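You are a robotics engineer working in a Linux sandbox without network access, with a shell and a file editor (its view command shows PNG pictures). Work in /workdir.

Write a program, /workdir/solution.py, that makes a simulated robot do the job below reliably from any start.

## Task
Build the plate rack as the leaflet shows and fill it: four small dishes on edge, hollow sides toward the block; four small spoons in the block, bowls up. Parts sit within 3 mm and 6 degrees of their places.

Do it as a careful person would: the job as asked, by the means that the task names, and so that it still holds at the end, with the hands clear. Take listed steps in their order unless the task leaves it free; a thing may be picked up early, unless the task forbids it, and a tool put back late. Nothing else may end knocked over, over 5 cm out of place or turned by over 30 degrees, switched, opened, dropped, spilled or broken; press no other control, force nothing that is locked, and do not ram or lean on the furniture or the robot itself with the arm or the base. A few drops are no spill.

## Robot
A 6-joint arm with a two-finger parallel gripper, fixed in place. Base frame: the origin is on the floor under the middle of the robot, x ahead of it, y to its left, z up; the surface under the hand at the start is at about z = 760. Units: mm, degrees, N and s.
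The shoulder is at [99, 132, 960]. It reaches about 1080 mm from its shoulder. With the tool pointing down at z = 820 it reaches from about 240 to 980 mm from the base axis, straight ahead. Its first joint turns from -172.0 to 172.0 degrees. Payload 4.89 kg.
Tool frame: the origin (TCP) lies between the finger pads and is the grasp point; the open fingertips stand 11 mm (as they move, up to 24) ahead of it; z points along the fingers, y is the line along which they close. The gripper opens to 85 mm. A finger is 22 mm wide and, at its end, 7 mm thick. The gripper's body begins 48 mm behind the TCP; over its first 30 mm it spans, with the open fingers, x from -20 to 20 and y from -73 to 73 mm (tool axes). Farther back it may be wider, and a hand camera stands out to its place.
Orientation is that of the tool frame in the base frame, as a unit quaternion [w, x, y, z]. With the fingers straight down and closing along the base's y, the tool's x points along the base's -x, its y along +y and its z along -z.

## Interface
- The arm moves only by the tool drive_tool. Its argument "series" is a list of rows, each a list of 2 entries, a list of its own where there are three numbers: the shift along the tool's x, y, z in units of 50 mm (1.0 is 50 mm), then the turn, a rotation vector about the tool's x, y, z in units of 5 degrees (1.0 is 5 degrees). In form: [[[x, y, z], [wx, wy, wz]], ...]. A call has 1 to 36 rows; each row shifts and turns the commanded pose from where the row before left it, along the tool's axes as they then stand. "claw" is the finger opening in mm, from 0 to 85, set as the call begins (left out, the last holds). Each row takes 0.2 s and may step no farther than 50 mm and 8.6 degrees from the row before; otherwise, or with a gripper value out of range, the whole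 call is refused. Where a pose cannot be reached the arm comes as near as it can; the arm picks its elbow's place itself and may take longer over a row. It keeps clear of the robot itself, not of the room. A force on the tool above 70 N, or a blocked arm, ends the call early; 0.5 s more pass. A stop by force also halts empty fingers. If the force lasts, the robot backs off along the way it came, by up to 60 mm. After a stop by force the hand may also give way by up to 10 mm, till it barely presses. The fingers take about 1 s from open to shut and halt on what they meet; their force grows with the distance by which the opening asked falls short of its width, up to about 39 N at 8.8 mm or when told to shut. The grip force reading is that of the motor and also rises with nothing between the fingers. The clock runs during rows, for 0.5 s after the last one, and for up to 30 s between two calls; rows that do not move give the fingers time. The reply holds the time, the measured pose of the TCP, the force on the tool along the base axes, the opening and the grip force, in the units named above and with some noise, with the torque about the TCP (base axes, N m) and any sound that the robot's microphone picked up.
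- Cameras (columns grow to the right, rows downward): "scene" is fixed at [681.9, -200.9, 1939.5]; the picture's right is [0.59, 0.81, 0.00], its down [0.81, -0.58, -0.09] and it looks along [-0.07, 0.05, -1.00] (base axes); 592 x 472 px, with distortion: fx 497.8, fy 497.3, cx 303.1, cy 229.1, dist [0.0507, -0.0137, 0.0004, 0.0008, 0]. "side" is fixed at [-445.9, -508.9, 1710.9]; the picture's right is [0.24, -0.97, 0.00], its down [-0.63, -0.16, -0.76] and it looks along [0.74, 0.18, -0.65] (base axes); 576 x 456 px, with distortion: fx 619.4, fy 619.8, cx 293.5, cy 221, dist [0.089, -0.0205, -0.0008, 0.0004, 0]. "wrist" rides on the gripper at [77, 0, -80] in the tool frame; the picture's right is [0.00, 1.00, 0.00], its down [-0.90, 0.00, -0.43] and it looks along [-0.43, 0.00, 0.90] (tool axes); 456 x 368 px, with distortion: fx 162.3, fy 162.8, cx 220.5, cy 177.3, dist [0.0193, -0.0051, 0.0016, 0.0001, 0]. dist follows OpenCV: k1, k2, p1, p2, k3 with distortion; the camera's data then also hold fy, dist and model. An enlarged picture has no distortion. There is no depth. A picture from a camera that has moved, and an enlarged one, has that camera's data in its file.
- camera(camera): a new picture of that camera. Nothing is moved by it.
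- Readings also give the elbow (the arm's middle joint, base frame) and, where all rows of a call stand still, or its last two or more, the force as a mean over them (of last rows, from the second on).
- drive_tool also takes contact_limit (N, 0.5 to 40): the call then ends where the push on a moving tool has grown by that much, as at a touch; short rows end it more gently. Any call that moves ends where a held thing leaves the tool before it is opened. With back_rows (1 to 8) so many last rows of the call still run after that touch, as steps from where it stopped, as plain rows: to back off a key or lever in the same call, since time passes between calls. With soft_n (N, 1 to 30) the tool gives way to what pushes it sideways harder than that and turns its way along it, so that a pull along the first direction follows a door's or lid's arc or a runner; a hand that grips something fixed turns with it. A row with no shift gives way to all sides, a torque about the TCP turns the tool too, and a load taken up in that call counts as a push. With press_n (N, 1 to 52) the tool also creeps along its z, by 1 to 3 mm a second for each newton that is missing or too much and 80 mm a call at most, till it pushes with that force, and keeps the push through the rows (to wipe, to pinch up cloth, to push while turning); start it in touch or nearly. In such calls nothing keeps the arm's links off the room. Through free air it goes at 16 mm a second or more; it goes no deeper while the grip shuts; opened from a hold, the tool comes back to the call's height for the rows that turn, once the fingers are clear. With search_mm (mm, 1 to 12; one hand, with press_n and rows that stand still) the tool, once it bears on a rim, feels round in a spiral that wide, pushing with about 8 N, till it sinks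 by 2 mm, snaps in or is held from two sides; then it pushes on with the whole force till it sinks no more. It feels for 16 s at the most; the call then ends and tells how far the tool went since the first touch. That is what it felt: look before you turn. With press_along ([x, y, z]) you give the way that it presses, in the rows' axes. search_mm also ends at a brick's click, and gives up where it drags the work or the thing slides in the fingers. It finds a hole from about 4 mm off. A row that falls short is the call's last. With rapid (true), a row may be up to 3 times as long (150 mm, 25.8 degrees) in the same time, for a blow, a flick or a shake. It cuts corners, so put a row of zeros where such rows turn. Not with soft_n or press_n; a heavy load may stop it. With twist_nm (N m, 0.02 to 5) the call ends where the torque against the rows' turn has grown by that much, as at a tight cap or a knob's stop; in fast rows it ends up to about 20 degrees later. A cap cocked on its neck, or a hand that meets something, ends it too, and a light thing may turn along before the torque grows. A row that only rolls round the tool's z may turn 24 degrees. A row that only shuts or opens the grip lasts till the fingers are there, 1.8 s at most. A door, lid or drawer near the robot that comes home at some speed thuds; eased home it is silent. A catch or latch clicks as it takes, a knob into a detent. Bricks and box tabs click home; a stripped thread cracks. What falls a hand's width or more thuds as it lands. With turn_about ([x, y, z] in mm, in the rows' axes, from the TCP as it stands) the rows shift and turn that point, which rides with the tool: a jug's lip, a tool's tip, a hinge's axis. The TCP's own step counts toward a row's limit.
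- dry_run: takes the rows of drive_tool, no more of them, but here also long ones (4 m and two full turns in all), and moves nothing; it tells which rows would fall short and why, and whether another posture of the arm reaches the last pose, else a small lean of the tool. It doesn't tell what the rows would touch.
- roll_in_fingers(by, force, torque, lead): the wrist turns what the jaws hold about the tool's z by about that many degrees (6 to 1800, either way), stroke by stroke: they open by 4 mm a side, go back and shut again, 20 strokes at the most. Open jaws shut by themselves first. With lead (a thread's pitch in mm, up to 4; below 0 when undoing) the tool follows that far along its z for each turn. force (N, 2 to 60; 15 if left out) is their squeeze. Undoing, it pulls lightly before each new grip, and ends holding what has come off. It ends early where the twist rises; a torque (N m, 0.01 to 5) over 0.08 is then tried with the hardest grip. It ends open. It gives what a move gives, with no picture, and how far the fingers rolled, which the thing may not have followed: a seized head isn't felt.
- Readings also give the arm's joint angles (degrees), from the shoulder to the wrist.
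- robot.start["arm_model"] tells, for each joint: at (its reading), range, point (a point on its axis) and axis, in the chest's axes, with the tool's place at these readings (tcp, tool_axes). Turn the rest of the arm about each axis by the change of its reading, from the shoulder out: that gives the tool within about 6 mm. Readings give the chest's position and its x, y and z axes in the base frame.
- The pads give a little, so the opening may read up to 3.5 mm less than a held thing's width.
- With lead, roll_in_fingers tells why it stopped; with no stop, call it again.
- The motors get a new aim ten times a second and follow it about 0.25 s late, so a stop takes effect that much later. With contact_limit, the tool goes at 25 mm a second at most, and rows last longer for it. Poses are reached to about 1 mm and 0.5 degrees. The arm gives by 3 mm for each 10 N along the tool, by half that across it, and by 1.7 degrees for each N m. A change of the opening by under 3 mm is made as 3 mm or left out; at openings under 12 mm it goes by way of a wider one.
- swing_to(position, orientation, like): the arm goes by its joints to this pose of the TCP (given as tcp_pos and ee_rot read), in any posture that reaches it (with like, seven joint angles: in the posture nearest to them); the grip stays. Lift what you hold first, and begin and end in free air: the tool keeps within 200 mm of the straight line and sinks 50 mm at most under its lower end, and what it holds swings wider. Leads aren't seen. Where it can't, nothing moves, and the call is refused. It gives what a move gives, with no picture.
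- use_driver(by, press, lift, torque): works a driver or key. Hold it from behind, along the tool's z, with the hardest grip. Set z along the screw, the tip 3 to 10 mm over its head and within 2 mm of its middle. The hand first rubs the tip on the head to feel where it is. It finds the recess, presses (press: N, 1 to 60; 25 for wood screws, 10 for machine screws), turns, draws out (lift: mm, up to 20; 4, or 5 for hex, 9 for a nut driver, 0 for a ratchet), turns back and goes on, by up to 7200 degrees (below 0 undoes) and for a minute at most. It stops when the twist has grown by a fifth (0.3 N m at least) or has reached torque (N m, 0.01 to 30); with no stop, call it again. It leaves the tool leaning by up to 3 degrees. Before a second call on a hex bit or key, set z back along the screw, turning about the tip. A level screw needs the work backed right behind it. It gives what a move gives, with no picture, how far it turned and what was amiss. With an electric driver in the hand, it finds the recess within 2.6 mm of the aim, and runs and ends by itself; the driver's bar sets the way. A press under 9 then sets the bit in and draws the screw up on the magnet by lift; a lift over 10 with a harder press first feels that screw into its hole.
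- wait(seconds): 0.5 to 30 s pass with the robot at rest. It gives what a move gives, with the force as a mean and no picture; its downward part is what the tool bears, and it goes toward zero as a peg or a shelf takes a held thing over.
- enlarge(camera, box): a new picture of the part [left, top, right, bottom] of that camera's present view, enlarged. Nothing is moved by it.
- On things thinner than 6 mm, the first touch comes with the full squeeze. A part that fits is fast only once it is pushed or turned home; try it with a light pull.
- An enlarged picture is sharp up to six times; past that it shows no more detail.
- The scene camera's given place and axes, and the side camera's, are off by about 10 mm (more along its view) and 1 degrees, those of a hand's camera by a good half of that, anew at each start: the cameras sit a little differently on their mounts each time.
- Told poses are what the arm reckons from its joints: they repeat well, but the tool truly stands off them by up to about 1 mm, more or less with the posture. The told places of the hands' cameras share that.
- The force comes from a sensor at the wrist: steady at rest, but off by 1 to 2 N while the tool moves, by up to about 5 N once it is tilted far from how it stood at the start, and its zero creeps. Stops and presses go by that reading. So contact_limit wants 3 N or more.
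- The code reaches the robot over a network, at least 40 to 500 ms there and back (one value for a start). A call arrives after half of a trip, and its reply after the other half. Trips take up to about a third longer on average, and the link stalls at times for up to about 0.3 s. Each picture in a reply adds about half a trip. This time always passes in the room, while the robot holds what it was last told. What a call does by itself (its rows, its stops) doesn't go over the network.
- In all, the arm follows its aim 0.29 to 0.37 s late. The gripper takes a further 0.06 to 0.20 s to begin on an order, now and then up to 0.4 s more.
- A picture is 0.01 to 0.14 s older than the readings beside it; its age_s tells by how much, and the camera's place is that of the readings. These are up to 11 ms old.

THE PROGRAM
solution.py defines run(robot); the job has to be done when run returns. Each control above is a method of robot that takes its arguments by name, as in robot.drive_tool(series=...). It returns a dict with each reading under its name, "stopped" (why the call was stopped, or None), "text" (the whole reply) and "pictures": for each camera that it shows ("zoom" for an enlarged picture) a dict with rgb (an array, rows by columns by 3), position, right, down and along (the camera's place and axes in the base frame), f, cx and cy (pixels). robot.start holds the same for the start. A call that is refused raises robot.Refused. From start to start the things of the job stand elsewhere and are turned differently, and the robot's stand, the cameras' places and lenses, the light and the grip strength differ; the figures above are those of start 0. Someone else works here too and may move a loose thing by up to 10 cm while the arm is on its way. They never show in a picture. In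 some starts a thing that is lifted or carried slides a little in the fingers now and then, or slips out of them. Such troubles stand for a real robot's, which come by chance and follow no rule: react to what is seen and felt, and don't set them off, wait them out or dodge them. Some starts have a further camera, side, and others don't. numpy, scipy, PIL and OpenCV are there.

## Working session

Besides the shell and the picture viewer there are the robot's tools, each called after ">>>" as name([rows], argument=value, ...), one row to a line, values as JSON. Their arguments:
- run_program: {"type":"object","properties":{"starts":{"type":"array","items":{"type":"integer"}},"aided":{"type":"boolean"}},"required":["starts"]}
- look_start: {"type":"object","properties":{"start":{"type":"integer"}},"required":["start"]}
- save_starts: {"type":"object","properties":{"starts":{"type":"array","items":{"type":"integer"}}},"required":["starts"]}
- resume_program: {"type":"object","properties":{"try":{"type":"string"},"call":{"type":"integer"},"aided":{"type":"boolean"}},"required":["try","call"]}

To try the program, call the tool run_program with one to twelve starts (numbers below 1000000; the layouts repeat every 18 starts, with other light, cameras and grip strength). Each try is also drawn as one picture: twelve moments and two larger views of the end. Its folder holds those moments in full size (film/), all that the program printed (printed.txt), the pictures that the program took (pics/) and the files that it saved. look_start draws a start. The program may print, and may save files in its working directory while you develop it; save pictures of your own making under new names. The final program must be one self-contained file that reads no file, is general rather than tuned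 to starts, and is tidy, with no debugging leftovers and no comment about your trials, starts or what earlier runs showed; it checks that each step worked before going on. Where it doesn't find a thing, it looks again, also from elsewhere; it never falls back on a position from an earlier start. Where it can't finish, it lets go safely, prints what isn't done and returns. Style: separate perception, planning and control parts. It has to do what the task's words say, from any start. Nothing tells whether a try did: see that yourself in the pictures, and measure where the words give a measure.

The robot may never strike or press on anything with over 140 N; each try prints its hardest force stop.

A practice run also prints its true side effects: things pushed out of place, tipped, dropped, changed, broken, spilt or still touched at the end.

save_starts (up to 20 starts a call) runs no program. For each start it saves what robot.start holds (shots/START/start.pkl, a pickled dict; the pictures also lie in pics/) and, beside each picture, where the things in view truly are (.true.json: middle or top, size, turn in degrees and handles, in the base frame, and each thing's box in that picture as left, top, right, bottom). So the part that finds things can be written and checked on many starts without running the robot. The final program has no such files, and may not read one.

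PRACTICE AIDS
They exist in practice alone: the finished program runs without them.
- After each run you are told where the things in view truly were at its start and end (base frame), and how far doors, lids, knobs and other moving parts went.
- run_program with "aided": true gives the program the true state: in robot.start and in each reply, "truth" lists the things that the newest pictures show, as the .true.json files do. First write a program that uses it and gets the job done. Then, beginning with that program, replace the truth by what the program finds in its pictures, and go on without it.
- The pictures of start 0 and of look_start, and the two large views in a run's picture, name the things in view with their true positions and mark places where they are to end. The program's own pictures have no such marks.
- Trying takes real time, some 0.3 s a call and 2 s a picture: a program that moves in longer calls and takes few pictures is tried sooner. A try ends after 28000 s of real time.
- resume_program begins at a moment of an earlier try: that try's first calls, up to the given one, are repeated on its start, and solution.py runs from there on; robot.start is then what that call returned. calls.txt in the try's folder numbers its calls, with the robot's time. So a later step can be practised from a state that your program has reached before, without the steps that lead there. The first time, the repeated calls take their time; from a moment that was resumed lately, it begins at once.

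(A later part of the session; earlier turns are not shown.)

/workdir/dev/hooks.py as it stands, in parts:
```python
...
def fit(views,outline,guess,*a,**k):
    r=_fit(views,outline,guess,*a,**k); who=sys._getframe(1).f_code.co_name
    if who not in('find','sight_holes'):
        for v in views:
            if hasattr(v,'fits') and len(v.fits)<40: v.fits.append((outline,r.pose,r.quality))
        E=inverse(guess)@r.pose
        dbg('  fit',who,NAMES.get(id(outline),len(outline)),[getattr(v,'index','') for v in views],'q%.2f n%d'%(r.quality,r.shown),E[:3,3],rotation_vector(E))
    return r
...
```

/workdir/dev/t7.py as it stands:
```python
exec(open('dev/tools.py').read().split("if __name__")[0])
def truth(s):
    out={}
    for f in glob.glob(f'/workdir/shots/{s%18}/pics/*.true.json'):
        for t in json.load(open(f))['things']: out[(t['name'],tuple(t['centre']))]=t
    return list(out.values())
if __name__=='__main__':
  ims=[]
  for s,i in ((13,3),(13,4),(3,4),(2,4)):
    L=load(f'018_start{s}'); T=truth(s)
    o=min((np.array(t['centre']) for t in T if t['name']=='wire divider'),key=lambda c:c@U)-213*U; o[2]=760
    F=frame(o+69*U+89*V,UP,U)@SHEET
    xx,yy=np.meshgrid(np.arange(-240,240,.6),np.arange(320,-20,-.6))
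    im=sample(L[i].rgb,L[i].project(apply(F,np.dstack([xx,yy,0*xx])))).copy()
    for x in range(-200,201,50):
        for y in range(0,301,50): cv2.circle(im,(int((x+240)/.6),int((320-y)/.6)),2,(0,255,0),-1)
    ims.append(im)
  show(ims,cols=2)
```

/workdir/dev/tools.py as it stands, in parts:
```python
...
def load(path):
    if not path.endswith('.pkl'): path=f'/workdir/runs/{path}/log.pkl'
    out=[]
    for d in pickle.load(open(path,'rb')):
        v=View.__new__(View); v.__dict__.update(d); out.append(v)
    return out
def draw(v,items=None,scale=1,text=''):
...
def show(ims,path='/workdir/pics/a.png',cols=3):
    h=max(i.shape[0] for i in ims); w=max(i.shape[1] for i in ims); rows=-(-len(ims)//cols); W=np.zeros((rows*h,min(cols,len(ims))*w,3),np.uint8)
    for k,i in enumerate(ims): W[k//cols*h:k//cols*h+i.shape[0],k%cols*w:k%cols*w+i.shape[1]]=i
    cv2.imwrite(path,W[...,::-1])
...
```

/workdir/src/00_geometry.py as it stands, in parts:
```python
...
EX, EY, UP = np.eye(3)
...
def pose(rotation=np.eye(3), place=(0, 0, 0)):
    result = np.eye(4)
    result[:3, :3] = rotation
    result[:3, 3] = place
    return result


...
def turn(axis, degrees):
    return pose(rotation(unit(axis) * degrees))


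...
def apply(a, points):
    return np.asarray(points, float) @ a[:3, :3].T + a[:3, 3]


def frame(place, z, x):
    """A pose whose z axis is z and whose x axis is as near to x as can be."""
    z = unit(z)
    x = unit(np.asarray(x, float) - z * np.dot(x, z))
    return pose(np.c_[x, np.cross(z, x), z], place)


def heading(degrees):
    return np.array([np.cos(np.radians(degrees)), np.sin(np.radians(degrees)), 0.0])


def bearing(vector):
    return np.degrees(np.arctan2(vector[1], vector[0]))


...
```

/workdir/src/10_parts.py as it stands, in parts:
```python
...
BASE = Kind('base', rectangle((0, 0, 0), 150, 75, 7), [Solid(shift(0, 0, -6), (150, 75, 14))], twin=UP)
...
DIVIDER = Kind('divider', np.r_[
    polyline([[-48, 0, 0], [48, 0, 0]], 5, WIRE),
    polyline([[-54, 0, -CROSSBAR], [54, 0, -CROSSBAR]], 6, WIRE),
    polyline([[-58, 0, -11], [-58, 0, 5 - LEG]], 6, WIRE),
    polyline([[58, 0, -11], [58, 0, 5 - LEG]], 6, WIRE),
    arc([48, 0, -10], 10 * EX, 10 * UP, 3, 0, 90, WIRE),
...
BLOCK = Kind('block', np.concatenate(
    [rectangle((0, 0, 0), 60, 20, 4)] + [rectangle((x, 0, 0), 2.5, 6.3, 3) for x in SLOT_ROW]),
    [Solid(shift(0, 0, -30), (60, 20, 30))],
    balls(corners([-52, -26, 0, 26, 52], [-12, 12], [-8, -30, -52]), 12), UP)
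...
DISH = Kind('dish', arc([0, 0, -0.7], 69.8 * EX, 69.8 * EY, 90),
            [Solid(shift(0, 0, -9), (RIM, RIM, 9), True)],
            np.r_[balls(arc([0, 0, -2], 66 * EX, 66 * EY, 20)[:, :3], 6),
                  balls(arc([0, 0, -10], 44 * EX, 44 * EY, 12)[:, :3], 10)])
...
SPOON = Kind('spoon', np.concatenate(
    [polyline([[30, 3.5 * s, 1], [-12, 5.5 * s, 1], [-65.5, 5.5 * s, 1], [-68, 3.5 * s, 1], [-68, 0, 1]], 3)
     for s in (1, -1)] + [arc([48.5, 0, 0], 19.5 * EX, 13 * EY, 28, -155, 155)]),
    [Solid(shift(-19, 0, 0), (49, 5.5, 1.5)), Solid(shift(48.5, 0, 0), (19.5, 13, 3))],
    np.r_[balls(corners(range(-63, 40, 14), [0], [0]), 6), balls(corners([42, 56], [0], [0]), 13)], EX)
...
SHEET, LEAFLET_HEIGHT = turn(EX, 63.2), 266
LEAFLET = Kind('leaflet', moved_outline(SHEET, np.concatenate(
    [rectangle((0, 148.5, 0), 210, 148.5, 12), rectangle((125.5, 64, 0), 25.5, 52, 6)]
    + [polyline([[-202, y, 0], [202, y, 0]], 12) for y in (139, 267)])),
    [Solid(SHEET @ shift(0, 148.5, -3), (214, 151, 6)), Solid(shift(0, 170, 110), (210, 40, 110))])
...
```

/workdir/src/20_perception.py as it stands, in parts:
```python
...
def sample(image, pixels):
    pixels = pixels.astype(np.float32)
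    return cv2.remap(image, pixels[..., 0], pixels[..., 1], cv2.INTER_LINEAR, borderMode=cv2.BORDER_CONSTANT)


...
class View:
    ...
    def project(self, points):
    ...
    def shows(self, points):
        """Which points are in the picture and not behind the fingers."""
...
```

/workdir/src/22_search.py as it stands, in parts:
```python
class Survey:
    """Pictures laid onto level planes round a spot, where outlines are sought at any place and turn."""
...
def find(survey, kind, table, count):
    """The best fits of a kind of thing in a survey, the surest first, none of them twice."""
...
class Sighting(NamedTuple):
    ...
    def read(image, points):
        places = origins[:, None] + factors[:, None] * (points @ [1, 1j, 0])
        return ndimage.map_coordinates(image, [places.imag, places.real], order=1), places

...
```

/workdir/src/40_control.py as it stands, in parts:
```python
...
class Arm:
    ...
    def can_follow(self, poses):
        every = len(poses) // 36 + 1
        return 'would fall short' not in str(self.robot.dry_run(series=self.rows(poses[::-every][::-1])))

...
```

>>> run_program(starts=[9,12,4,3,8,11])

```text
start 9: the program ran to its end; ended at 69 s after 43 calls; force stops 0; side effects: none; picture: runs/020_start9/film.png
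truly, at the start (base frame, mm): plate rack base middle [686.0, -304.0, 776.0], turned -135.0 degrees; wire divider middle [535.0, -455.0, 833.0], turned -135.0 degrees; wire divider middle [512.0, -478.0, 833.0], turned -135.0 degrees; wire divider middle [490.0, -500.0, 833.0], turned -135.0 degrees; wire divider middle [467.0, -523.0, 833.0], turned -135.0 degrees; wire divider middle [444.0, -545.0, 833.0], turned -135.0 degrees; small steel dish middle [912.0, 56.0, 777.0], turned 50.0 degrees; small steel dish middle [806.0, -71.0, 777.0], turned 50.0 degrees; small steel dish middle [1120.0, -12.0, 776.0], turned 9.0 degrees; small steel dish middle [933.0, -178.0, 777.0], turned 50.0 degrees; spoon block middle [622.0, -162.0, 790.0], turned 96.0 degrees; small steel spoon middle [389.0, -535.0, 778.0], turned -135.0 degrees; small steel spoon middle [366.0, -557.0, 778.0], turned -135.0 degrees; small steel spoon middle [344.0, -580.0, 778.0], turned -135.0 degrees; small steel spoon middle [321.0, -603.0, 778.0], turned -135.0 degrees
truly, at the end (base frame, mm): plate rack base middle [686.0, -304.0, 776.0], turned -135.0 degrees; wire divider middle [535.0, -455.0, 833.0], turned -135.0 degrees; wire divider middle [512.0, -478.0, 833.0], turned -135.0 degrees; wire divider middle [490.0, -500.0, 833.0], turned -135.0 degrees; wire divider middle [467.0, -523.0, 833.0], turned -135.0 degrees; wire divider middle [444.0, -545.0, 833.0], turned -135.0 degrees; small steel dish middle [912.0, 56.0, 777.0], turned 50.0 degrees; small steel dish middle [806.0, -71.0, 777.0], turned 50.0 degrees; small steel dish middle [1120.0, -12.0, 776.0], turned 9.0 degrees; small steel dish middle [933.0, -178.0, 777.0], turned 50.0 degrees; spoon block middle [622.0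, -162.0, 790.0], turned 96.0 degrees; small steel spoon middle [389.0, -535.0, 778.0], turned -135.0 degrees; small steel spoon middle [366.0, -557.0, 778.0], turned -135.0 degrees; small steel spoon middle [344.0, -580.0, 778.0], turned -135.0 degrees; small steel spoon middle [321.0, -603.0, 778.0], turned -135.0 degrees; lid middle [350.0, -852.0, 997.0], turned 45.0 degrees
{'stopped': None, 'text': 'would fall short: row 1 (row 1: joint 3 at its end (1 is at the shoulder); short by 1356.0 mm and 0.0 degrees; no clear posture reaches the last pose from here)', 'would fall short': 'row 1 (row 1: joint 3 at its end (1 is at the shoulder); short by 1356.0 mm and 0.0 degre

start 12: the program ran to its end; ended at 74 s after 43 calls; force stops 0; side effects: none; picture: runs/020_start12/film.png
truly, at the start (base frame, mm): plate rack base middle [452.0, -272.0, 776.0], turned -130.0 degrees; wire divider middle [323.0, -455.0, 833.0], turned -135.0 degrees; wire divider middle [300.0, -478.0, 833.0], turned -135.0 degrees; wire divider middle [278.0, -500.0, 833.0], turned -135.0 degrees; wire divider middle [255.0, -523.0, 833.0], turned -135.0 degrees; wire divider middle [232.0, -545.0, 833.0], turned -135.0 degrees; small steel dish middle [767.0, 39.0, 777.0], turned 44.0 degrees; small steel dish middle [647.0, -76.0, 777.0], turned 44.0 degrees; small steel dish middle [890.0, -91.0, 777.0], turned 44.0 degrees; small steel dish middle [762.0, -195.0, 777.0], turned 44.0 degrees; spoon block middle [216.0, -383.0, 798.0], turned -36.0 degrees; small steel spoon middle [177.0, -535.0, 778.0], turned -135.0 degrees; small steel spoon middle [154.0, -557.0, 778.0], turned -135.0 degrees; small steel spoon middle [132.0, -580.0, 778.0], turned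 -135.0 degrees; small steel spoon middle [109.0, -603.0, 778.0], turned -135.0 degrees; small blue board middle [209.0, -513.0, 771.0], turned -135.0 degrees
truly, at the end (base frame, mm): plate rack base middle [452.0, -272.0, 776.0], turned -130.0 degrees; wire divider middle [323.0, -455.0, 833.0], turned -135.0 degrees; wire divider middle [300.0, -478.0, 833.0], turned -135.0 degrees; wire divider middle [278.0, -500.0, 833.0], turned -135.0 degrees; wire divider middle [255.0, -523.0, 833.0], turned -135.0 degrees; wire divider middle [232.0, -545.0, 833.0], turned -135.0 degrees; small steel dish middle [767.0, 39.0, 777.0], turned 44.0 degrees; small steel dish middle [647.0, -76.0, 777.0], turned 44.0 degrees; small steel dish middle [890.0, -91.0, 777.0], turned 44.0 degrees; small steel dish middle [762.0, -195.0, 777.0], turned 44.0 degrees; spoon block middle [216.0, -383.0, 798.0], turned -36.0 degrees; small steel spoon middle [177.0, -535.0, 778.0], turned -135.0 degrees; small steel spoon middle [154.0, -557.0, 778.0], turned -135.0 degrees; small steel spoon middle [132.0, -580.0, 778.0], turned -135.0 degrees; small steel spoon middle [109.0, -603.0, 778.0], turned -135.0 degrees; lid middle [138.0, -852.0, 997.0], turned 45.0 degrees
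{'stopped': None, 'text': 'would fall short: row 1 (row 1: joint 3 at its end (1 is at the shoulder); short by 1361.0 mm and 0.0 degrees; no clear posture reaches the last pose from here)', 'would fall short': 'row 1 (row 1: joint 3 at its end (1 is at the shoulder); short by 1361.0 mm and 0.0 degre

start 4: the program ran to its end; ended at 66 s after 43 calls; force stops 0; side effects: none; picture: runs/020_start4/film.png
truly, at the start (base frame, mm): plate rack base middle [651.0, -339.0, 776.0], turned -135.0 degrees; wire divider middle [500.0, -490.0, 833.0], turned -135.0 degrees; wire divider middle [477.0, -513.0, 833.0], turned -135.0 degrees; wire divider middle [454.0, -536.0, 833.0], turned -135.0 degrees; wire divider middle [432.0, -558.0, 833.0], turned -135.0 degrees; wire divider middle [409.0, -581.0, 833.0], turned -135.0 degrees; small steel dish middle [926.0, 21.0, 777.0], turned 43.0 degrees; small steel dish middle [804.0, -92.0, 777.0], turned 43.0 degrees; small steel dish middle [1085.0, -74.0, 777.0], turned -145.0 degrees; small steel dish middle [957.0, -231.0, 777.0], turned 52.0 degrees; spoon block middle [491.0, -296.0, 790.0], turned 101.0 degrees; small steel spoon middle [354.0, -570.0, 778.0], turned -135.0 degrees; small steel spoon middle [331.0, -593.0, 778.0], turned -135.0 degrees; small steel spoon middle [308.0, -615.0, 778.0], turned -135.0 degrees; small steel spoon middle [286.0, -638.0, 778.0], turned -135.0 degrees
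truly, at the end (base frame, mm): plate rack base middle [651.0, -339.0, 776.0], turned -135.0 degrees; wire divider middle [500.0, -490.0, 833.0], turned -135.0 degrees; wire divider middle [477.0, -513.0, 833.0], turned -135.0 degrees; wire divider middle [454.0, -536.0, 833.0], turned -135.0 degrees; wire divider middle [432.0, -558.0, 833.0], turned -135.0 degrees; wire divider middle [409.0, -581.0, 833.0], turned -135.0 degrees; small steel dish middle [926.0, 21.0, 777.0], turned 43.0 degrees; small steel dish middle [804.0, -92.0, 777.0], turned 43.0 degrees; small steel dish middle [1085.0, -74.0, 777.0], turned -145.0 degrees; small steel dish middle [957.0, -231.0, 777.0], turned 52.0 degrees; spoon block middle [491.0, -296.0, 790.0], turned 101.0 degrees; small steel spoon middle [354.0, -570.0, 778.0], turned -135.0 degrees; small steel spoon middle [331.0, -593.0, 778.0], turned -135.0 degrees; small steel spoon middle [308.0, -615.0, 778.0], turned -135.0 degrees; small steel spoon middle [286.0, -638.0, 778.0], turned -135.0 degrees; lid middle [315.0, -887.0, 997.0], turned 45.0 degrees
{'stopped': None, 'text': 'would fall short: row 1 (row 1: joint 3 at its end (1 is at the shoulder); short by 1358.0 mm and 0.0 degrees; no clear posture reaches the last pose from here)', 'would fall short': 'row 1 (row 1: joint 3 at its end (1 is at the shoulder); short by 1358.0 mm and 0.0 degre

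start 3: the program ran to its end; ended at 82 s after 43 calls; force stops 0; side effects: none; picture: runs/020_start3/film.png
truly, at the start (base frame, mm): plate rack base middle [544.0, -233.0, 776.0], turned -135.0 degrees; wire divider middle [394.0, -384.0, 833.0], turned -135.0 degrees; wire divider middle [371.0, -407.0, 833.0], turned -135.0 degrees; wire divider middle [348.0, -429.0, 833.0], turned -135.0 degrees; wire divider middle [326.0, -452.0, 833.0], turned -135.0 degrees; wire divider middle [303.0, -475.0, 833.0], turned -135.0 degrees; small steel dish middle [811.0, 118.0, 777.0], turned 46.0 degrees; small steel dish middle [696.0, -1.0, 777.0], turned 46.0 degrees; small steel dish middle [986.0, -35.0, 777.0], turned -113.0 degrees; small steel dish middle [838.0, -145.0, 777.0], turned 53.0 degrees; spoon block middle [342.0, -253.0, 796.0], turned -66.0 degrees; small steel spoon middle [248.0, -464.0, 778.0], turned -135.0 degrees; small steel spoon middle [225.0, -487.0, 778.0], turned -135.0 degrees; small steel spoon middle [202.0, -509.0, 778.0], turned -135.0 degrees; small steel spoon middle [180.0, -532.0, 778.0], turned -135.0 degrees; plate rack leaflet middle [626.0, -413.0, 893.0], turned -135.0 degrees
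truly, at the end (base frame, mm): plate rack base middle [544.0, -233.0, 776.0], turned -135.0 degrees; wire divider middle [394.0, -384.0, 833.0], turned -135.0 degrees; wire divider middle [371.0, -407.0, 833.0], turned -135.0 degrees; wire divider middle [348.0, -429.0, 833.0], turned -135.0 degrees; wire divider middle [326.0, -452.0, 833.0], turned -135.0 degrees; wire divider middle [303.0, -475.0, 833.0], turned -135.0 degrees; small steel dish middle [811.0, 118.0, 777.0], turned 46.0 degrees; small steel dish middle [696.0, -1.0, 777.0], turned 46.0 degrees; small steel dish middle [986.0, -35.0, 777.0], turned -113.0 degrees; small steel dish middle [838.0, -145.0, 777.0], turned 53.0 degrees; spoon block middle [342.0, -253.0, 796.0], turned -66.0 degrees; small steel spoon middle [248.0, -464.0, 778.0], turned -135.0 degrees; small steel spoon middle [225.0, -487.0, 778.0], turned -135.0 degrees; small steel spoon middle [202.0, -509.0, 778.0], turned -135.0 degrees; small steel spoon middle [180.0, -532.0, 778.0], turned -135.0 degrees; lid middle [209.0, -781.0, 997.0], turned 45.0 degrees
{'stopped': None, 'text': 'would fall short: row 1 (row 1: joint 3 at its end (1 is at the shoulder); short by 1355.0 mm and 0.0 degrees; no clear posture reaches the last pose from here)', 'would fall short': 'row 1 (row 1: joint 3 at its end (1 is at the shoulder); short by 1355.0 mm and 0.0 degre

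start 8: the program ran to its end; ended at 70 s after 43 calls; force stops 0; side effects: none; picture: runs/020_start8/film.png
truly, at the start (base frame, mm): plate rack base middle [615.0, -163.0, 776.0], turned -135.0 degrees; wire divider middle [464.0, -314.0, 833.0], turned -135.0 degrees; wire divider middle [442.0, -336.0, 833.0], turned -135.0 degrees; wire divider middle [419.0, -359.0, 833.0], turned -135.0 degrees; wire divider middle [396.0, -381.0, 833.0], turned -135.0 degrees; wire divider middle [374.0, -404.0, 833.0], turned -135.0 degrees; small steel dish middle [880.0, 183.0, 777.0], turned 45.0 degrees; small steel dish middle [762.0, 67.0, 777.0], turned 45.0 degrees; small steel dish middle [1053.0, 85.0, 777.0], turned 61.0 degrees; small steel dish middle [878.0, -51.0, 777.0], turned 45.0 degrees; spoon block middle [463.0, -136.0, 790.0], turned -38.0 degrees; small steel spoon middle [318.0, -393.0, 778.0], turned -135.0 degrees; small steel spoon middle [296.0, -416.0, 778.0], turned -135.0 degrees; small steel spoon middle [273.0, -439.0, 778.0], turned -135.0 degrees; small steel spoon middle [250.0, -461.0, 778.0], turned -135.0 degrees; large blue board middle [879.0, 66.0, 764.0], turned -135.0 degrees
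truly, at the end (base frame, mm): plate rack base middle [615.0, -163.0, 776.0], turned -135.0 degrees; wire divider middle [464.0, -314.0, 833.0], turned -135.0 degrees; wire divider middle [442.0, -336.0, 833.0], turned -135.0 degrees; wire divider middle [419.0, -359.0, 833.0], turned -135.0 degrees; wire divider middle [396.0, -381.0, 833.0], turned -135.0 degrees; wire divider middle [374.0, -404.0, 833.0], turned -135.0 degrees; small steel dish middle [880.0, 183.0, 777.0], turned 45.0 degrees; small steel dish middle [762.0, 67.0, 777.0], turned 45.0 degrees; small steel dish middle [1053.0, 85.0, 777.0], turned 61.0 degrees; small steel dish middle [878.0, -51.0, 777.0], turned 45.0 degrees; spoon block middle [463.0, -136.0, 790.0], turned -38.0 degrees; small steel spoon middle [318.0, -393.0, 778.0], turned -135.0 degrees; small steel spoon middle [296.0, -416.0, 778.0], turned -135.0 degrees; small steel spoon middle [273.0, -439.0, 778.0], turned -135.0 degrees; small steel spoon middle [250.0, -461.0, 778.0], turned -135.0 degrees; lid middle [279.0, -711.0, 997.0], turned 45.0 degrees
{'stopped': None, 'text': 'would fall short: row 1 (row 1: joint 3 at its end (1 is at the shoulder); short by 1349.0 mm and 0.0 degrees; no clear posture reaches the last pose from here)', 'would fall short': 'row 1 (row 1: joint 3 at its end (1 is at the shoulder); short by 1349.0 mm and 0.0 degre

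start 11: the program ran to its end; ended at 61 s after 43 calls; force stops 0; side effects: none; picture: runs/020_start11/film.png
truly, at the start (base frame, mm): plate rack base middle [613.0, -225.0, 776.0], turned -136.0 degrees; wire divider middle [464.0, -384.0, 833.0], turned -135.0 degrees; wire divider middle [442.0, -407.0, 833.0], turned -135.0 degrees; wire divider middle [419.0, -429.0, 833.0], turned -135.0 degrees; wire divider middle [396.0, -452.0, 833.0], turned -135.0 degrees; wire divider middle [374.0, -475.0, 833.0], turned -135.0 degrees; small steel dish middle [876.0, 110.0, 777.0], turned 46.0 degrees; small steel dish middle [762.0, -11.0, 777.0], turned 46.0 degrees; small steel dish middle [1046.0, 17.0, 777.0], turned 62.0 degrees; small steel dish middle [923.0, -149.0, 777.0], turned 174.0 degrees; spoon block middle [404.0, -267.0, 797.0], turned 132.0 degrees; small steel spoon middle [318.0, -464.0, 778.0], turned -135.0 degrees; small steel spoon middle [296.0, -487.0, 778.0], turned -135.0 degrees; small steel spoon middle [273.0, -509.0, 778.0], turned -135.0 degrees; small steel spoon middle [250.0, -532.0, 778.0], turned -135.0 degrees; large blue board middle [879.0, -8.0, 764.0], turned -134.0 degrees
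truly, at the end (base frame, mm): plate rack base middle [613.0, -225.0, 776.0], turned -136.0 degrees; wire divider middle [464.0, -384.0, 833.0], turned -135.0 degrees; wire divider middle [442.0, -407.0, 833.0], turned -135.0 degrees; wire divider middle [419.0, -429.0, 833.0], turned -135.0 degrees; wire divider middle [396.0, -452.0, 833.0], turned -135.0 degrees; wire divider middle [374.0, -475.0, 833.0], turned -135.0 degrees; small steel dish middle [876.0, 110.0, 777.0], turned 46.0 degrees; small steel dish middle [762.0, -11.0, 777.0], turned 46.0 degrees; small steel dish middle [1046.0, 17.0, 777.0], turned 62.0 degrees; small steel dish middle [923.0, -149.0, 777.0], turned 174.0 degrees; spoon block middle [404.0, -267.0, 797.0], turned 132.0 degrees; small steel spoon middle [318.0, -464.0, 778.0], turned -135.0 degrees; small steel spoon middle [296.0, -487.0, 778.0], turned -135.0 degrees; small steel spoon middle [273.0, -509.0, 778.0], turned -135.0 degrees; small steel spoon middle [250.0, -532.0, 778.0], turned -135.0 degrees; lid middle [279.0, -781.0, 997.0], turned 45.0 degrees
{'stopped': None, 'text': 'would fall short: row 1 (row 1: joint 3 at its end (1 is at the shoulder); short by 1352.0 mm and 0.0 degrees; no clear posture reaches the last pose from here)', 'would fall short': 'row 1 (row 1: joint 3 at its end (1 is at the shoulder); short by 1352.0 mm and 0.0 degre
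```

```bash
cd /workdir; sed -i "s/not in str(self.robot.dry_run(series=self.rows(poses\[::-every\]\[::-1\])))/not in self.robot.dry_run(series=self.rows(poses[::-every][::-1]))/" src/40_control.py; grep -h "calib\|no route\|refused\|stop" runs/020_*/debug.txt
cat > dev/t12.py <<'E'
exec(open('dev/t7.py').read().split("if __name__=='__main__':\n  ims")[0])
def data(s):
    L=[v for v in load(f'020_start{s}') if v.caller=='sweep']; T=truth(s); m,B=pickle.load(open(f'runs/020_start{s}/state.pkl','rb'))
    o=min((np.array(t['centre']) for t in T if t['name']=='wire divider'),key=lambda c:c@U)-213*U; o[2]=760
    T.append(dict(name='leaf',centre=o+69*U+89*V)); return L,T,B,o
if __name__=='__main__':
  for s in (9,12,4,3,8,11):
    L,T,B,o=data(s); S=Survey(L,B[:3,3],720); print('start',s,len(L))
    for kind,name,n in [(BASE,'plate rack base',1),(LEAFLET,'leaf',1),(DIVIDER,'wire divider',5),(BLOCK,'spoon block',1),(DISH,'small steel dish',4),(SPOON,'small steel spoon',4)]:
        t0=time.time(); F=find(S,kind,760,n+2)
        print('  ',kind.name,'%.1fs'%(time.time()-t0),' | '.join('%.2f d%d'%(f.quality,min(np.linalg.norm(f.pose[:2,3]-t['centre'][:2]) for t in T if t['name']==name)) for f in F[:n+2]))
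E
sed -i 's/^if __name__==.__main__.:\n  ims/X/' dev/t7.py; python3 dev/t12.py
```

```text
t36 calibrated [10, 10, 10, 10, 10] [-3.38  1.15  1.73] [ 0.59  0.63 -0.4 ] base [ 613.26 -224.12  780.4 ] -135.94 err 0.21
t44 calibrated [10, 10, 10, 10, 10] [ 1.14 -3.43 14.68] [ 0.64 -0.32  0.07] base [ 451.93 -271.42  780.25] -130.14 err 0.26
t46 calibrated [10, 10, 10, 10, 10] [2.59 2.38 2.63] [-0.01  0.73 -0.36] base [ 545.19 -233.45  780.32] -134.71 err 0.23
t39 calibrated [10, 10, 10, 10, 10] [ 3.58 -5.06 11.99] [ 0.34  0.35 -0.31] base [ 650.96 -340.13  780.06] -134.75 err 0.21
t40 calibrated [10, 10, 10, 10, 10] [ 2.85 -5.21  2.95] [-0.02 -0.14  0.15] base [ 613.9  -163.24  780.55] -135.02 err 0.32
t40 calibrated [10, 10, 10, 10, 10] [ 0.74 -1.44 13.88] [-0.43 -0.36  2.09] base [ 684.62 -304.73  780.31] -135.50 err 0.29
start 9 7
   base 1.9s 0.65 d3 | 0.39 d152 | 0.34 d154
   leaflet 5.0s 0.40 d151 | 0.38 d17 | 0.24 d449
   divider 1.9s 0.52 d5 | 0.52 d4 | 0.49 d5 | 0.48 d5 | 0.47 d6 | 0.40 d161 | 0.40 d30
   block 1.5s 0.67 d2 | 0.41 d350 | 0.40 d492
   dish 1.3s 0.69 d3 | 0.69 d5 | 0.68 d4 | 0.30 d540 | 0.28 d332 | 0.25 d674
   spoon 1.8s 0.71 d2 | 0.69 d1 | 0.68 d1 | 0.63 d1 | 0.46 d433 | 0.44 d223
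start 12 7
   base 2.1s 0.83 d1 | 0.42 d117 | 0.34 d347
   leaflet 5.0s 0.28 d388 | 0.25 d326 | 0.22 d51
   divider 1.9s 0.59 d1 | 0.56 d0 | 0.55 d0 | 0.54 d1 | 0.53 d1 | 0.48 d206 | 0.44 d251
   block 1.5s 0.72 d0 | 0.45 d153 | 0.41 d122
   dish 1.3s 0.71 d1 | 0.64 d2 | 0.64 d2 | 0.63 d1 | 0.32 d494 | 0.30 d625
   spoon 2.0s 0.66 d0 | 0.62 d0 | 0.62 d1 | 0.61 d1 | 0.43 d42 | 0.43 d63
start 4 7
   base 1.7s 0.75 d0 | 0.43 d116 | 0.35 d239
   leaflet 5.3s 0.39 d126 | 0.37 d3 | 0.21 d450
   divider 1.9s 0.57 d1 | 0.55 d0 | 0.53 d1 | 0.53 d2 | 0.50 d1 | 0.37 d426 | 0.35 d163
   block 1.5s 0.75 d0 | 0.41 d206 | 0.40 d256
   dish 1.2s 0.72 d2 | 0.63 d0 | 0.63 d3 | 0.30 d574 | 0.27 d342 | 0.26 d217
   spoon 2.0s 0.72 d1 | 0.70 d1 | 0.70 d1 | 0.68 d1 | 0.48 d392 | 0.44 d457
start 3 7
   base 1.7s 0.79 d0 | 0.44 d126 | 0.32 d116
   leaflet 4.5s 0.25 d438 | 0.22 d310
   divider 1.9s 0.64 d2 | 0.61 d2 | 0.59 d3 | 0.55 d2 | 0.52 d1 | 0.50 d315 | 0.39 d58
   block 1.5s 0.79 d2 | 0.49 d185 | 0.47 d158
   dish 1.3s 0.76 d0 | 0.71 d3 | 0.64 d1 | 0.62 d1 | 0.37 d521 | 0.27 d691
   spoon 2.0s 0.75 d1 | 0.74 d1 | 0.72 d1 | 0.70 d0 | 0.48 d409 | 0.44 d454
start 8 7
   base 1.6s 0.80 d1 | 0.40 d148 | 0.36 d154
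   leaflet 4.5s 0.30 d413 | 0.28 d513 | 0.27 d306
   divider 1.6s 0.60 d4 | 0.60 d4 | 0.58 d3 | 0.57 d3 | 0.55 d3 | 0.41 d57 | 0.36 d34
   block 1.4s 0.80 d1 | 0.46 d183 | 0.44 d231
   dish 1.2s 0.72 d2 | 0.66 d1 | 0.65 d3 | 0.56 d1 | 0.33 d558 | 0.30 d688
   spoon 1.9s 0.74 d1 | 0.72 d0 | 0.71 d0 | 0.70 d1 | 0.49 d41 | 0.44 d313
start 11 7
   base 1.6s 0.83 d1 | 0.47 d151 | 0.43 d114
   leaflet 4.4s 0.27 d326 | 0.26 d428 | 0.24 d532
   divider 2.0s 0.63 d1 | 0.62 d2 | 0.60 d1 | 0.59 d1 | 0.58 d1 | 0.49 d300 | 0.49 d61
   block 1.5s 0.72 d4 | 0.45 d196 | 0.43 d130
   dish 1.2s 0.79 d2 | 0.75 d2 | 0.74 d3 | 0.36 d551 | 0.32 d342 | 0.27 d680
   spoon 2.0s 0.83 d1 | 0.82 d1 | 0.81 d2 | 0.81 d1 | 0.50 d461 | 0.49 d122
```

```bash
cd /workdir; cat > dev/t13.py <<'E'
exec(open('dev/t12.py').read().split("\nif __name__=='__main__':\n  for")[0])
ims=[]
for s in (9,12,3,8):
    L,T,B,o=data(s); F=frame(o+69*U+89*V,UP,U)
    for i in (1,3,5): ims.append(draw(L[i],[(LEAFLET.outline,F)],1.3))
show(ims,cols=3)
E
python3 dev/t13.py
```

```text
(no output)
```

View /workdir/pics/a.png

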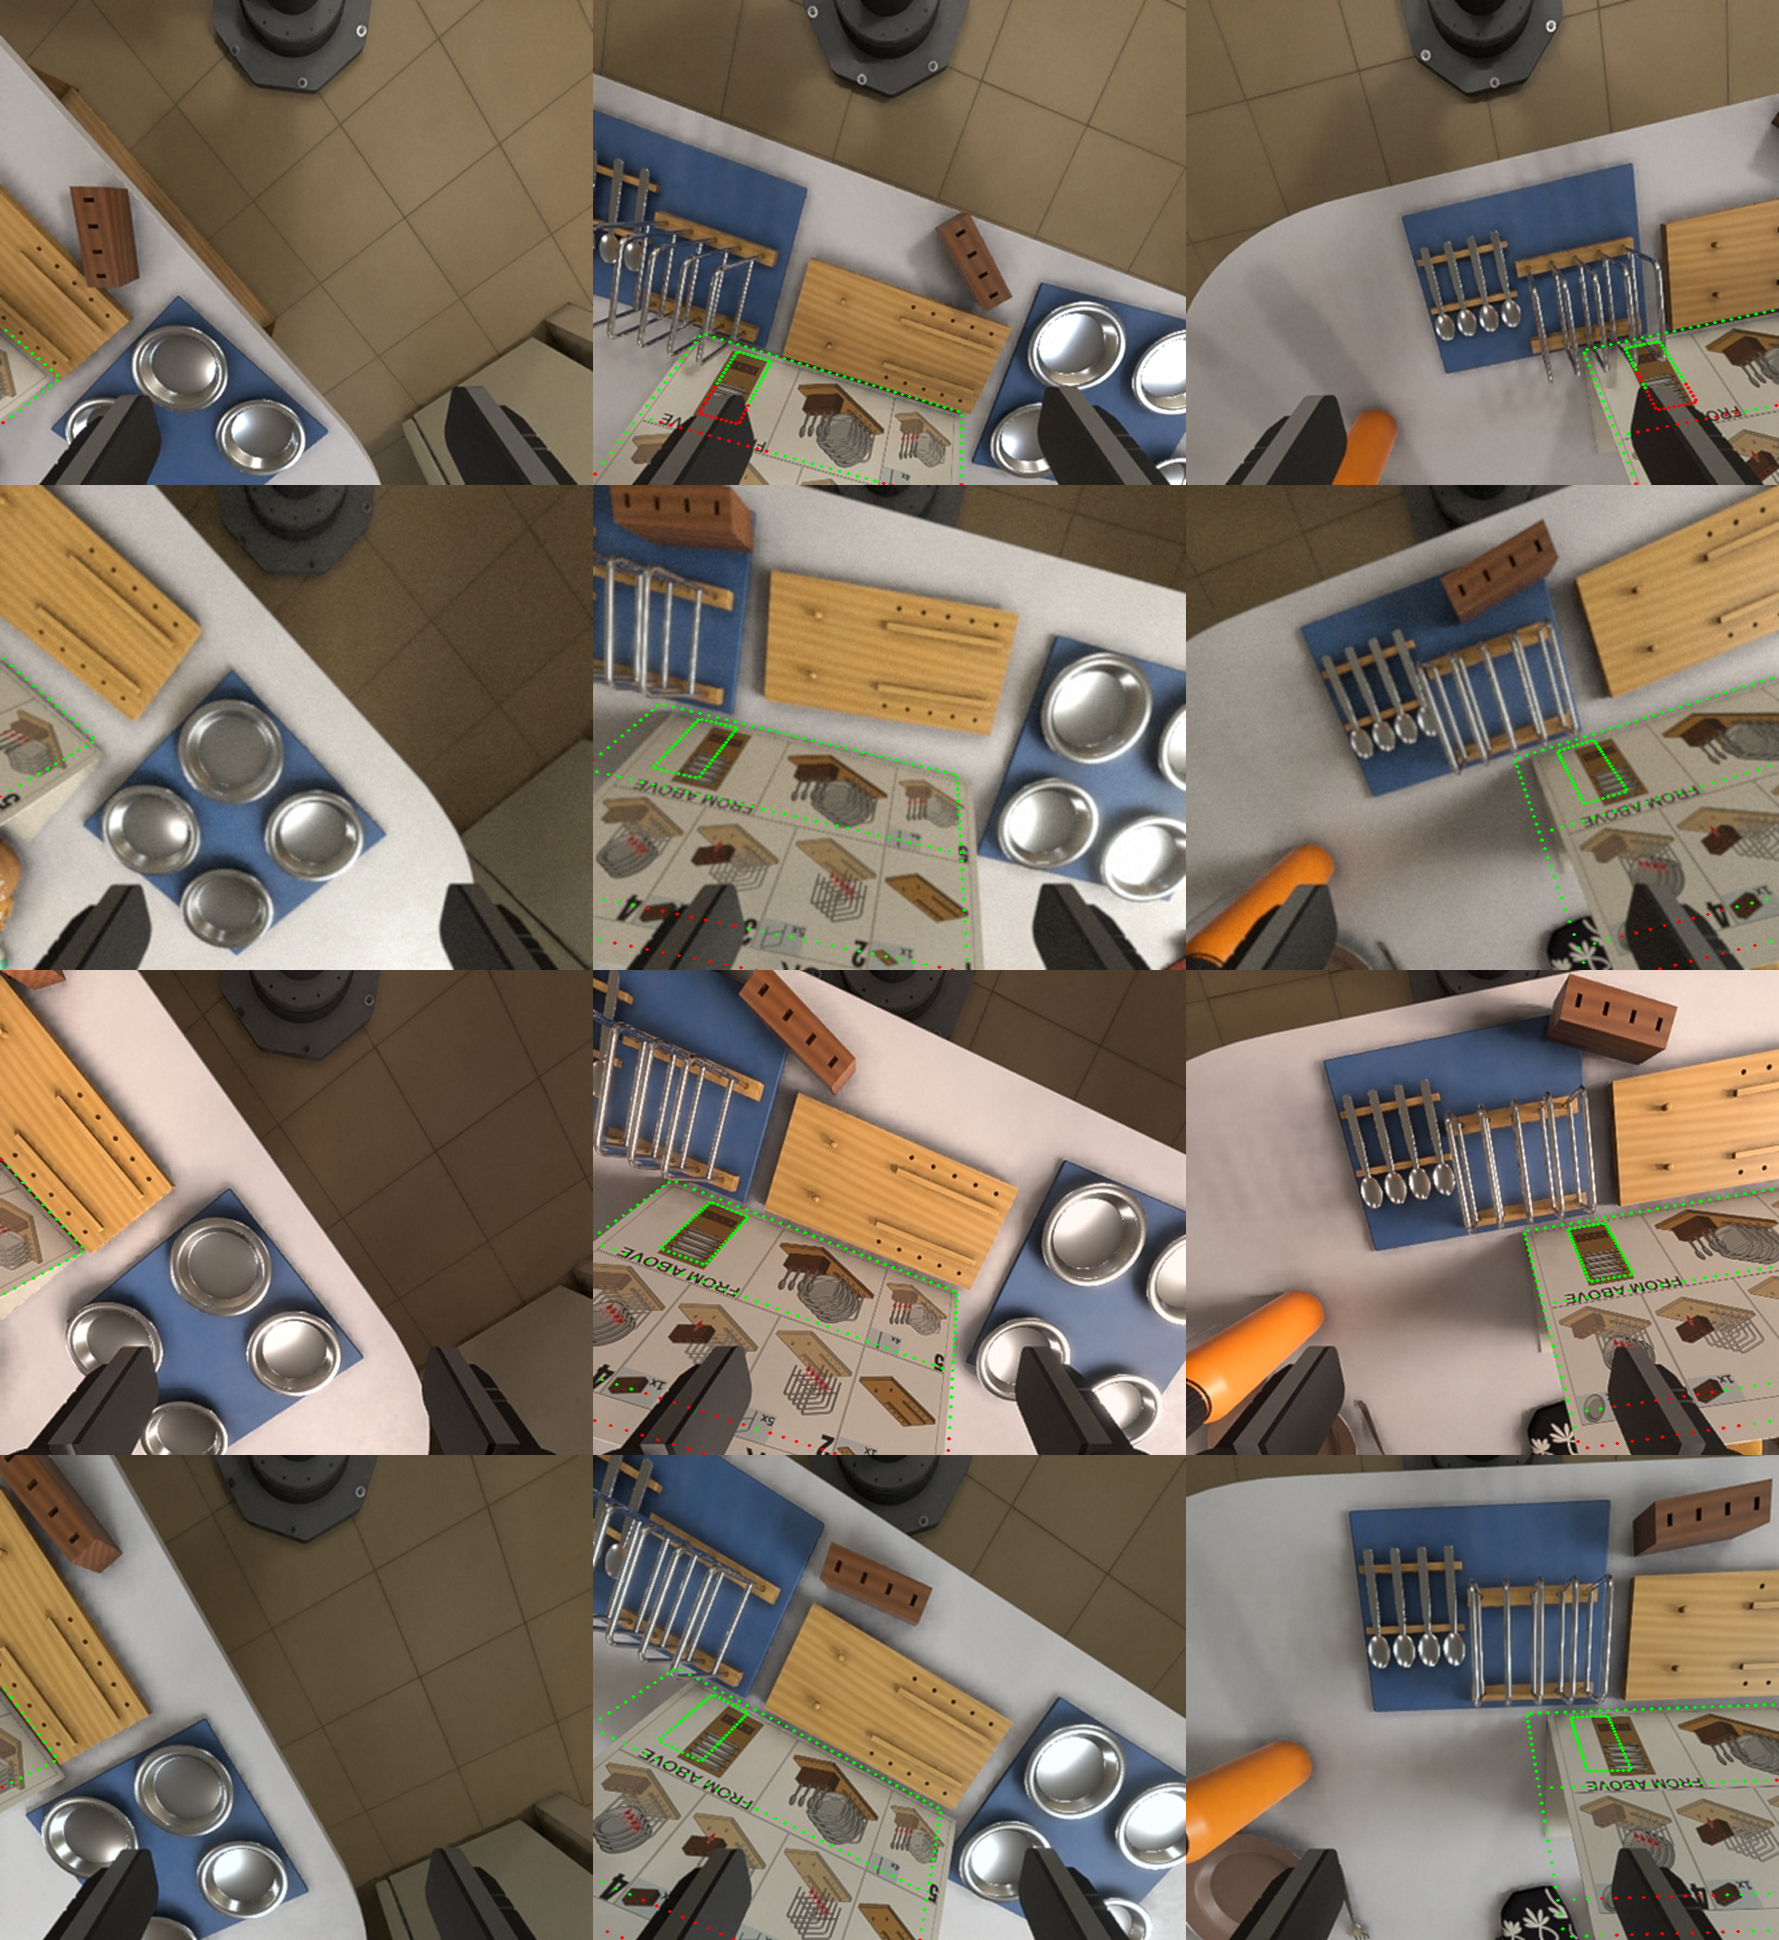

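```bash
cd /workdir; cat > dev/t13.py <<'E'
exec(open('dev/t12.py').read().split("\nif __name__=='__main__':\n  for")[0])
s=3
L,T,B,o=data(s); F=frame(o+69*U+89*V,UP,U)
A=[v for v in load(f'020_start{s}')]
r=fit(A[1:],LEAFLET.outline,F,(5,4,0,0,0,1),(8,4,3),1); F=r.pose; print(r.quality,(F[:3,3]-o)@U,(F[:3,3]-o)@V,bearing(F[:3,0]))
xx,yy=np.meshgrid(np.arange(-230,230,.3),np.arange(310,-10,-.3)); P=apply(F@SHEET,np.dstack([xx,yy,0*xx]))
tot=0;w=1e-6
for v in A[1:]:
    k=v.shows(P[::4,::4]).astype(np.float32); k=cv2.resize(k,P.shape[1::-1])[...,None]*(v.focal[0]/300)**3; tot=tot+k*sample(v.rgb,v.project(P)); w=w+k
im=np.uint8(tot/w).copy()
for x in range(-200,201,20):
    for y in range(0,301,20): cv2.circle(im,(int((x+230)/.3),int((310-y)/.3)),3 if x%100==0 and y%100==0 else 1,(0,255,0),-1)
show([im])
E
python3 dev/t13.py
```

```text
0.4466875397712273 69.0534823153395 91.86761265219818 -135.6670076170448
```

View /workdir/pics/a.png

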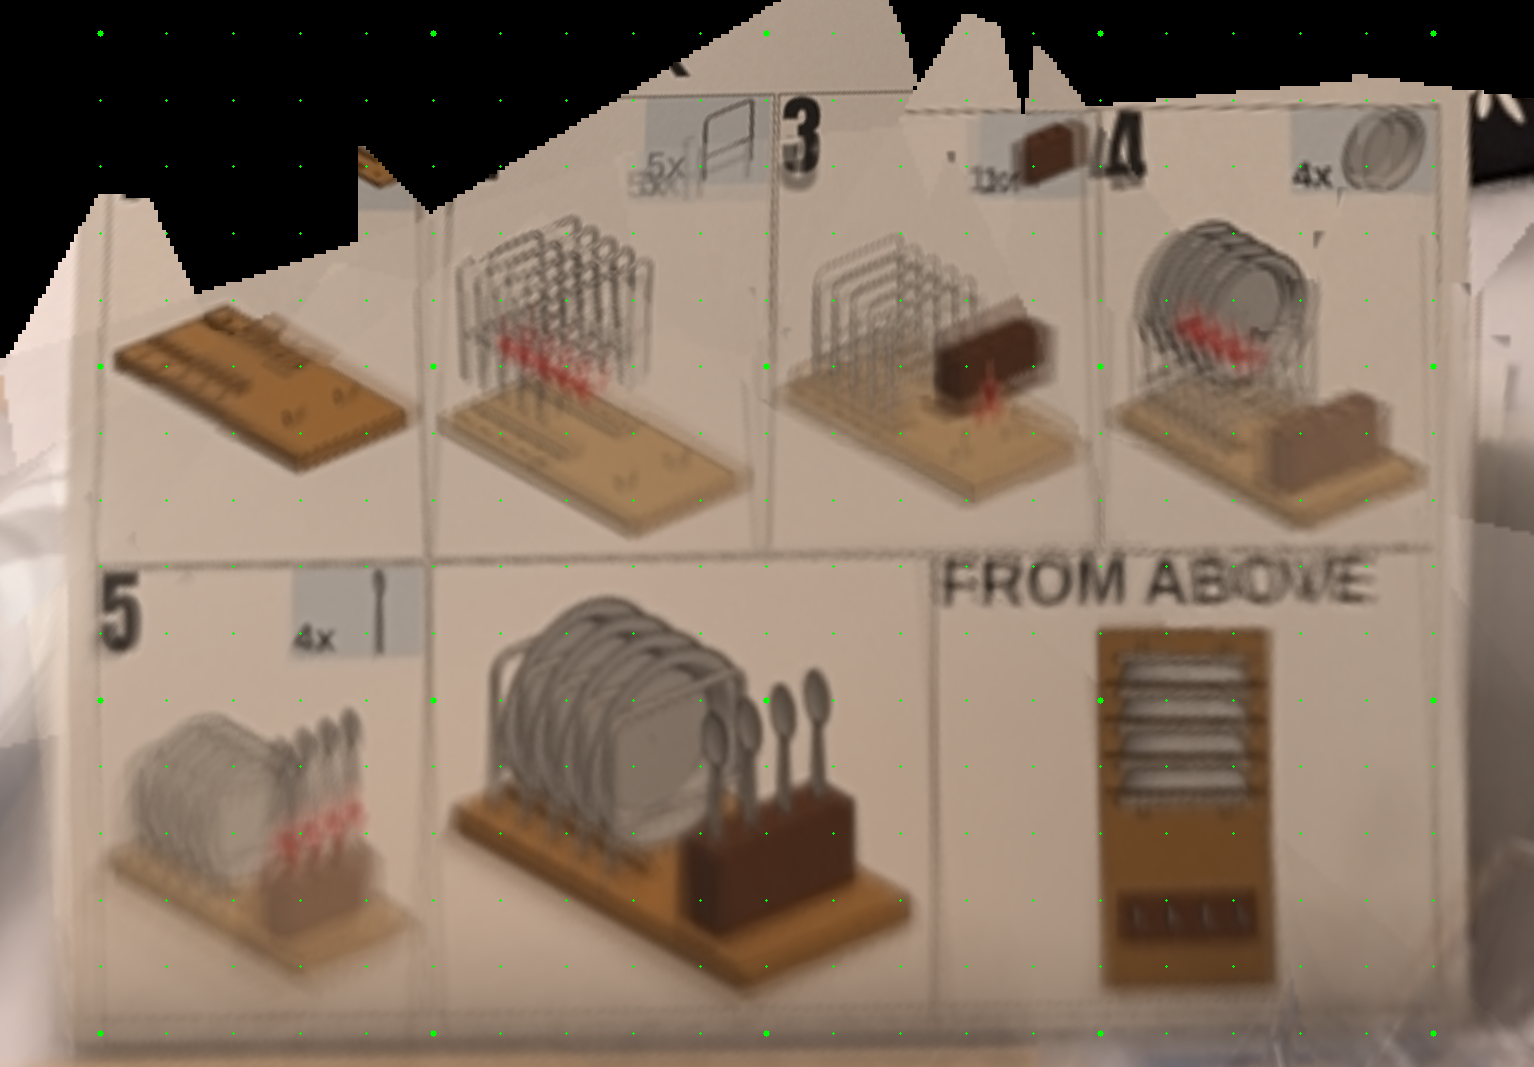

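```bash
cd /workdir; cat > dev/t13.py <<'E'
exec(open('dev/t12.py').read().split("\nif __name__=='__main__':\n  for")[0])
from scipy.optimize import minimize
for s in (11,8,3):
    L,T,B,o=data(s); A=load(f'020_start{s}')[1:]
    print([t for t in T if 'leaflet' in t['name']])
    xx,yy=np.meshgrid(np.arange(-190,190,1.5),np.arange(270,20,-1.5)); G=np.dstack([xx,yy,0*xx])
    def plane(p): return frame(o+69*U+p[0]*V,UP,heading(-135+p[1]))@turn(EX,p[2])
    def cost(p):
        P=apply(plane(p),G); I=[];K=[]
        for v in A:
            g=sample(v.rgb[...,2].astype(np.float32),v.project(P)); g=np.log(g+10); I.append(cv2.GaussianBlur(g,(0,0),1.2)-cv2.GaussianBlur(g,(0,0),5)); K.append(ndimage.binary_erosion(v.shows(P),iterations=6))
        I=np.array(I);K=np.array(K); m=(I*K).sum(0)/(K.sum(0)+1e-6); return (((I-m)*K)**2).sum()/((I*K*(K.sum(0)>1))**2).sum()
    r=minimize(cost,[89,0,63.2],method='Nelder-Mead',options=dict(initial_simplex=[[89,0,63.2],[92,0,63.2],[89,1,63.2],[89,0,64.5]],xatol=.05,fatol=1e-3)); print(s,r.x,r.fun)
xx,yy=np.meshgrid(np.arange(-230,230,.3),np.arange(310,-10,-.3)); P=apply(plane(r.x),np.dstack([xx,yy,0*xx]))
tot=0;w=1e-6
for v in A:
    k=v.shows(P[::4,::4]).astype(np.float32); k=cv2.resize(k,P.shape[1::-1])[...,None]*(v.focal[0]/300)**3; tot=tot+k*sample(v.rgb,v.project(P)); w=w+k
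im=np.uint8(tot/w).copy()
for x in range(-200,201,20):
    for y in range(0,301,20): cv2.circle(im,(int((x+230)/.3),int((310-y)/.3)),3 if x%100==0 and y%100==0 else 1,(0,255,0),-1)
show([im])
E
python3 dev/t13.py
```

```text
[]
11 [85.28  0.22 60.04] 0.05697984926500472
[]
8 [86.34 -0.06 60.02] 0.05524087172901599
[{'name': 'plate rack leaflet', 'centre': [626.0, -413.0, 893.0], 'size': [420.0, 193.0, 265.0], 'yaw': -135.0, 'tilt': 0, 'foot_top_z': [760.0, 1025.0], 'box': [111, 292, 367, 385]}]
3 [85.54  0.19 60.17] 0.062086964706682284
```

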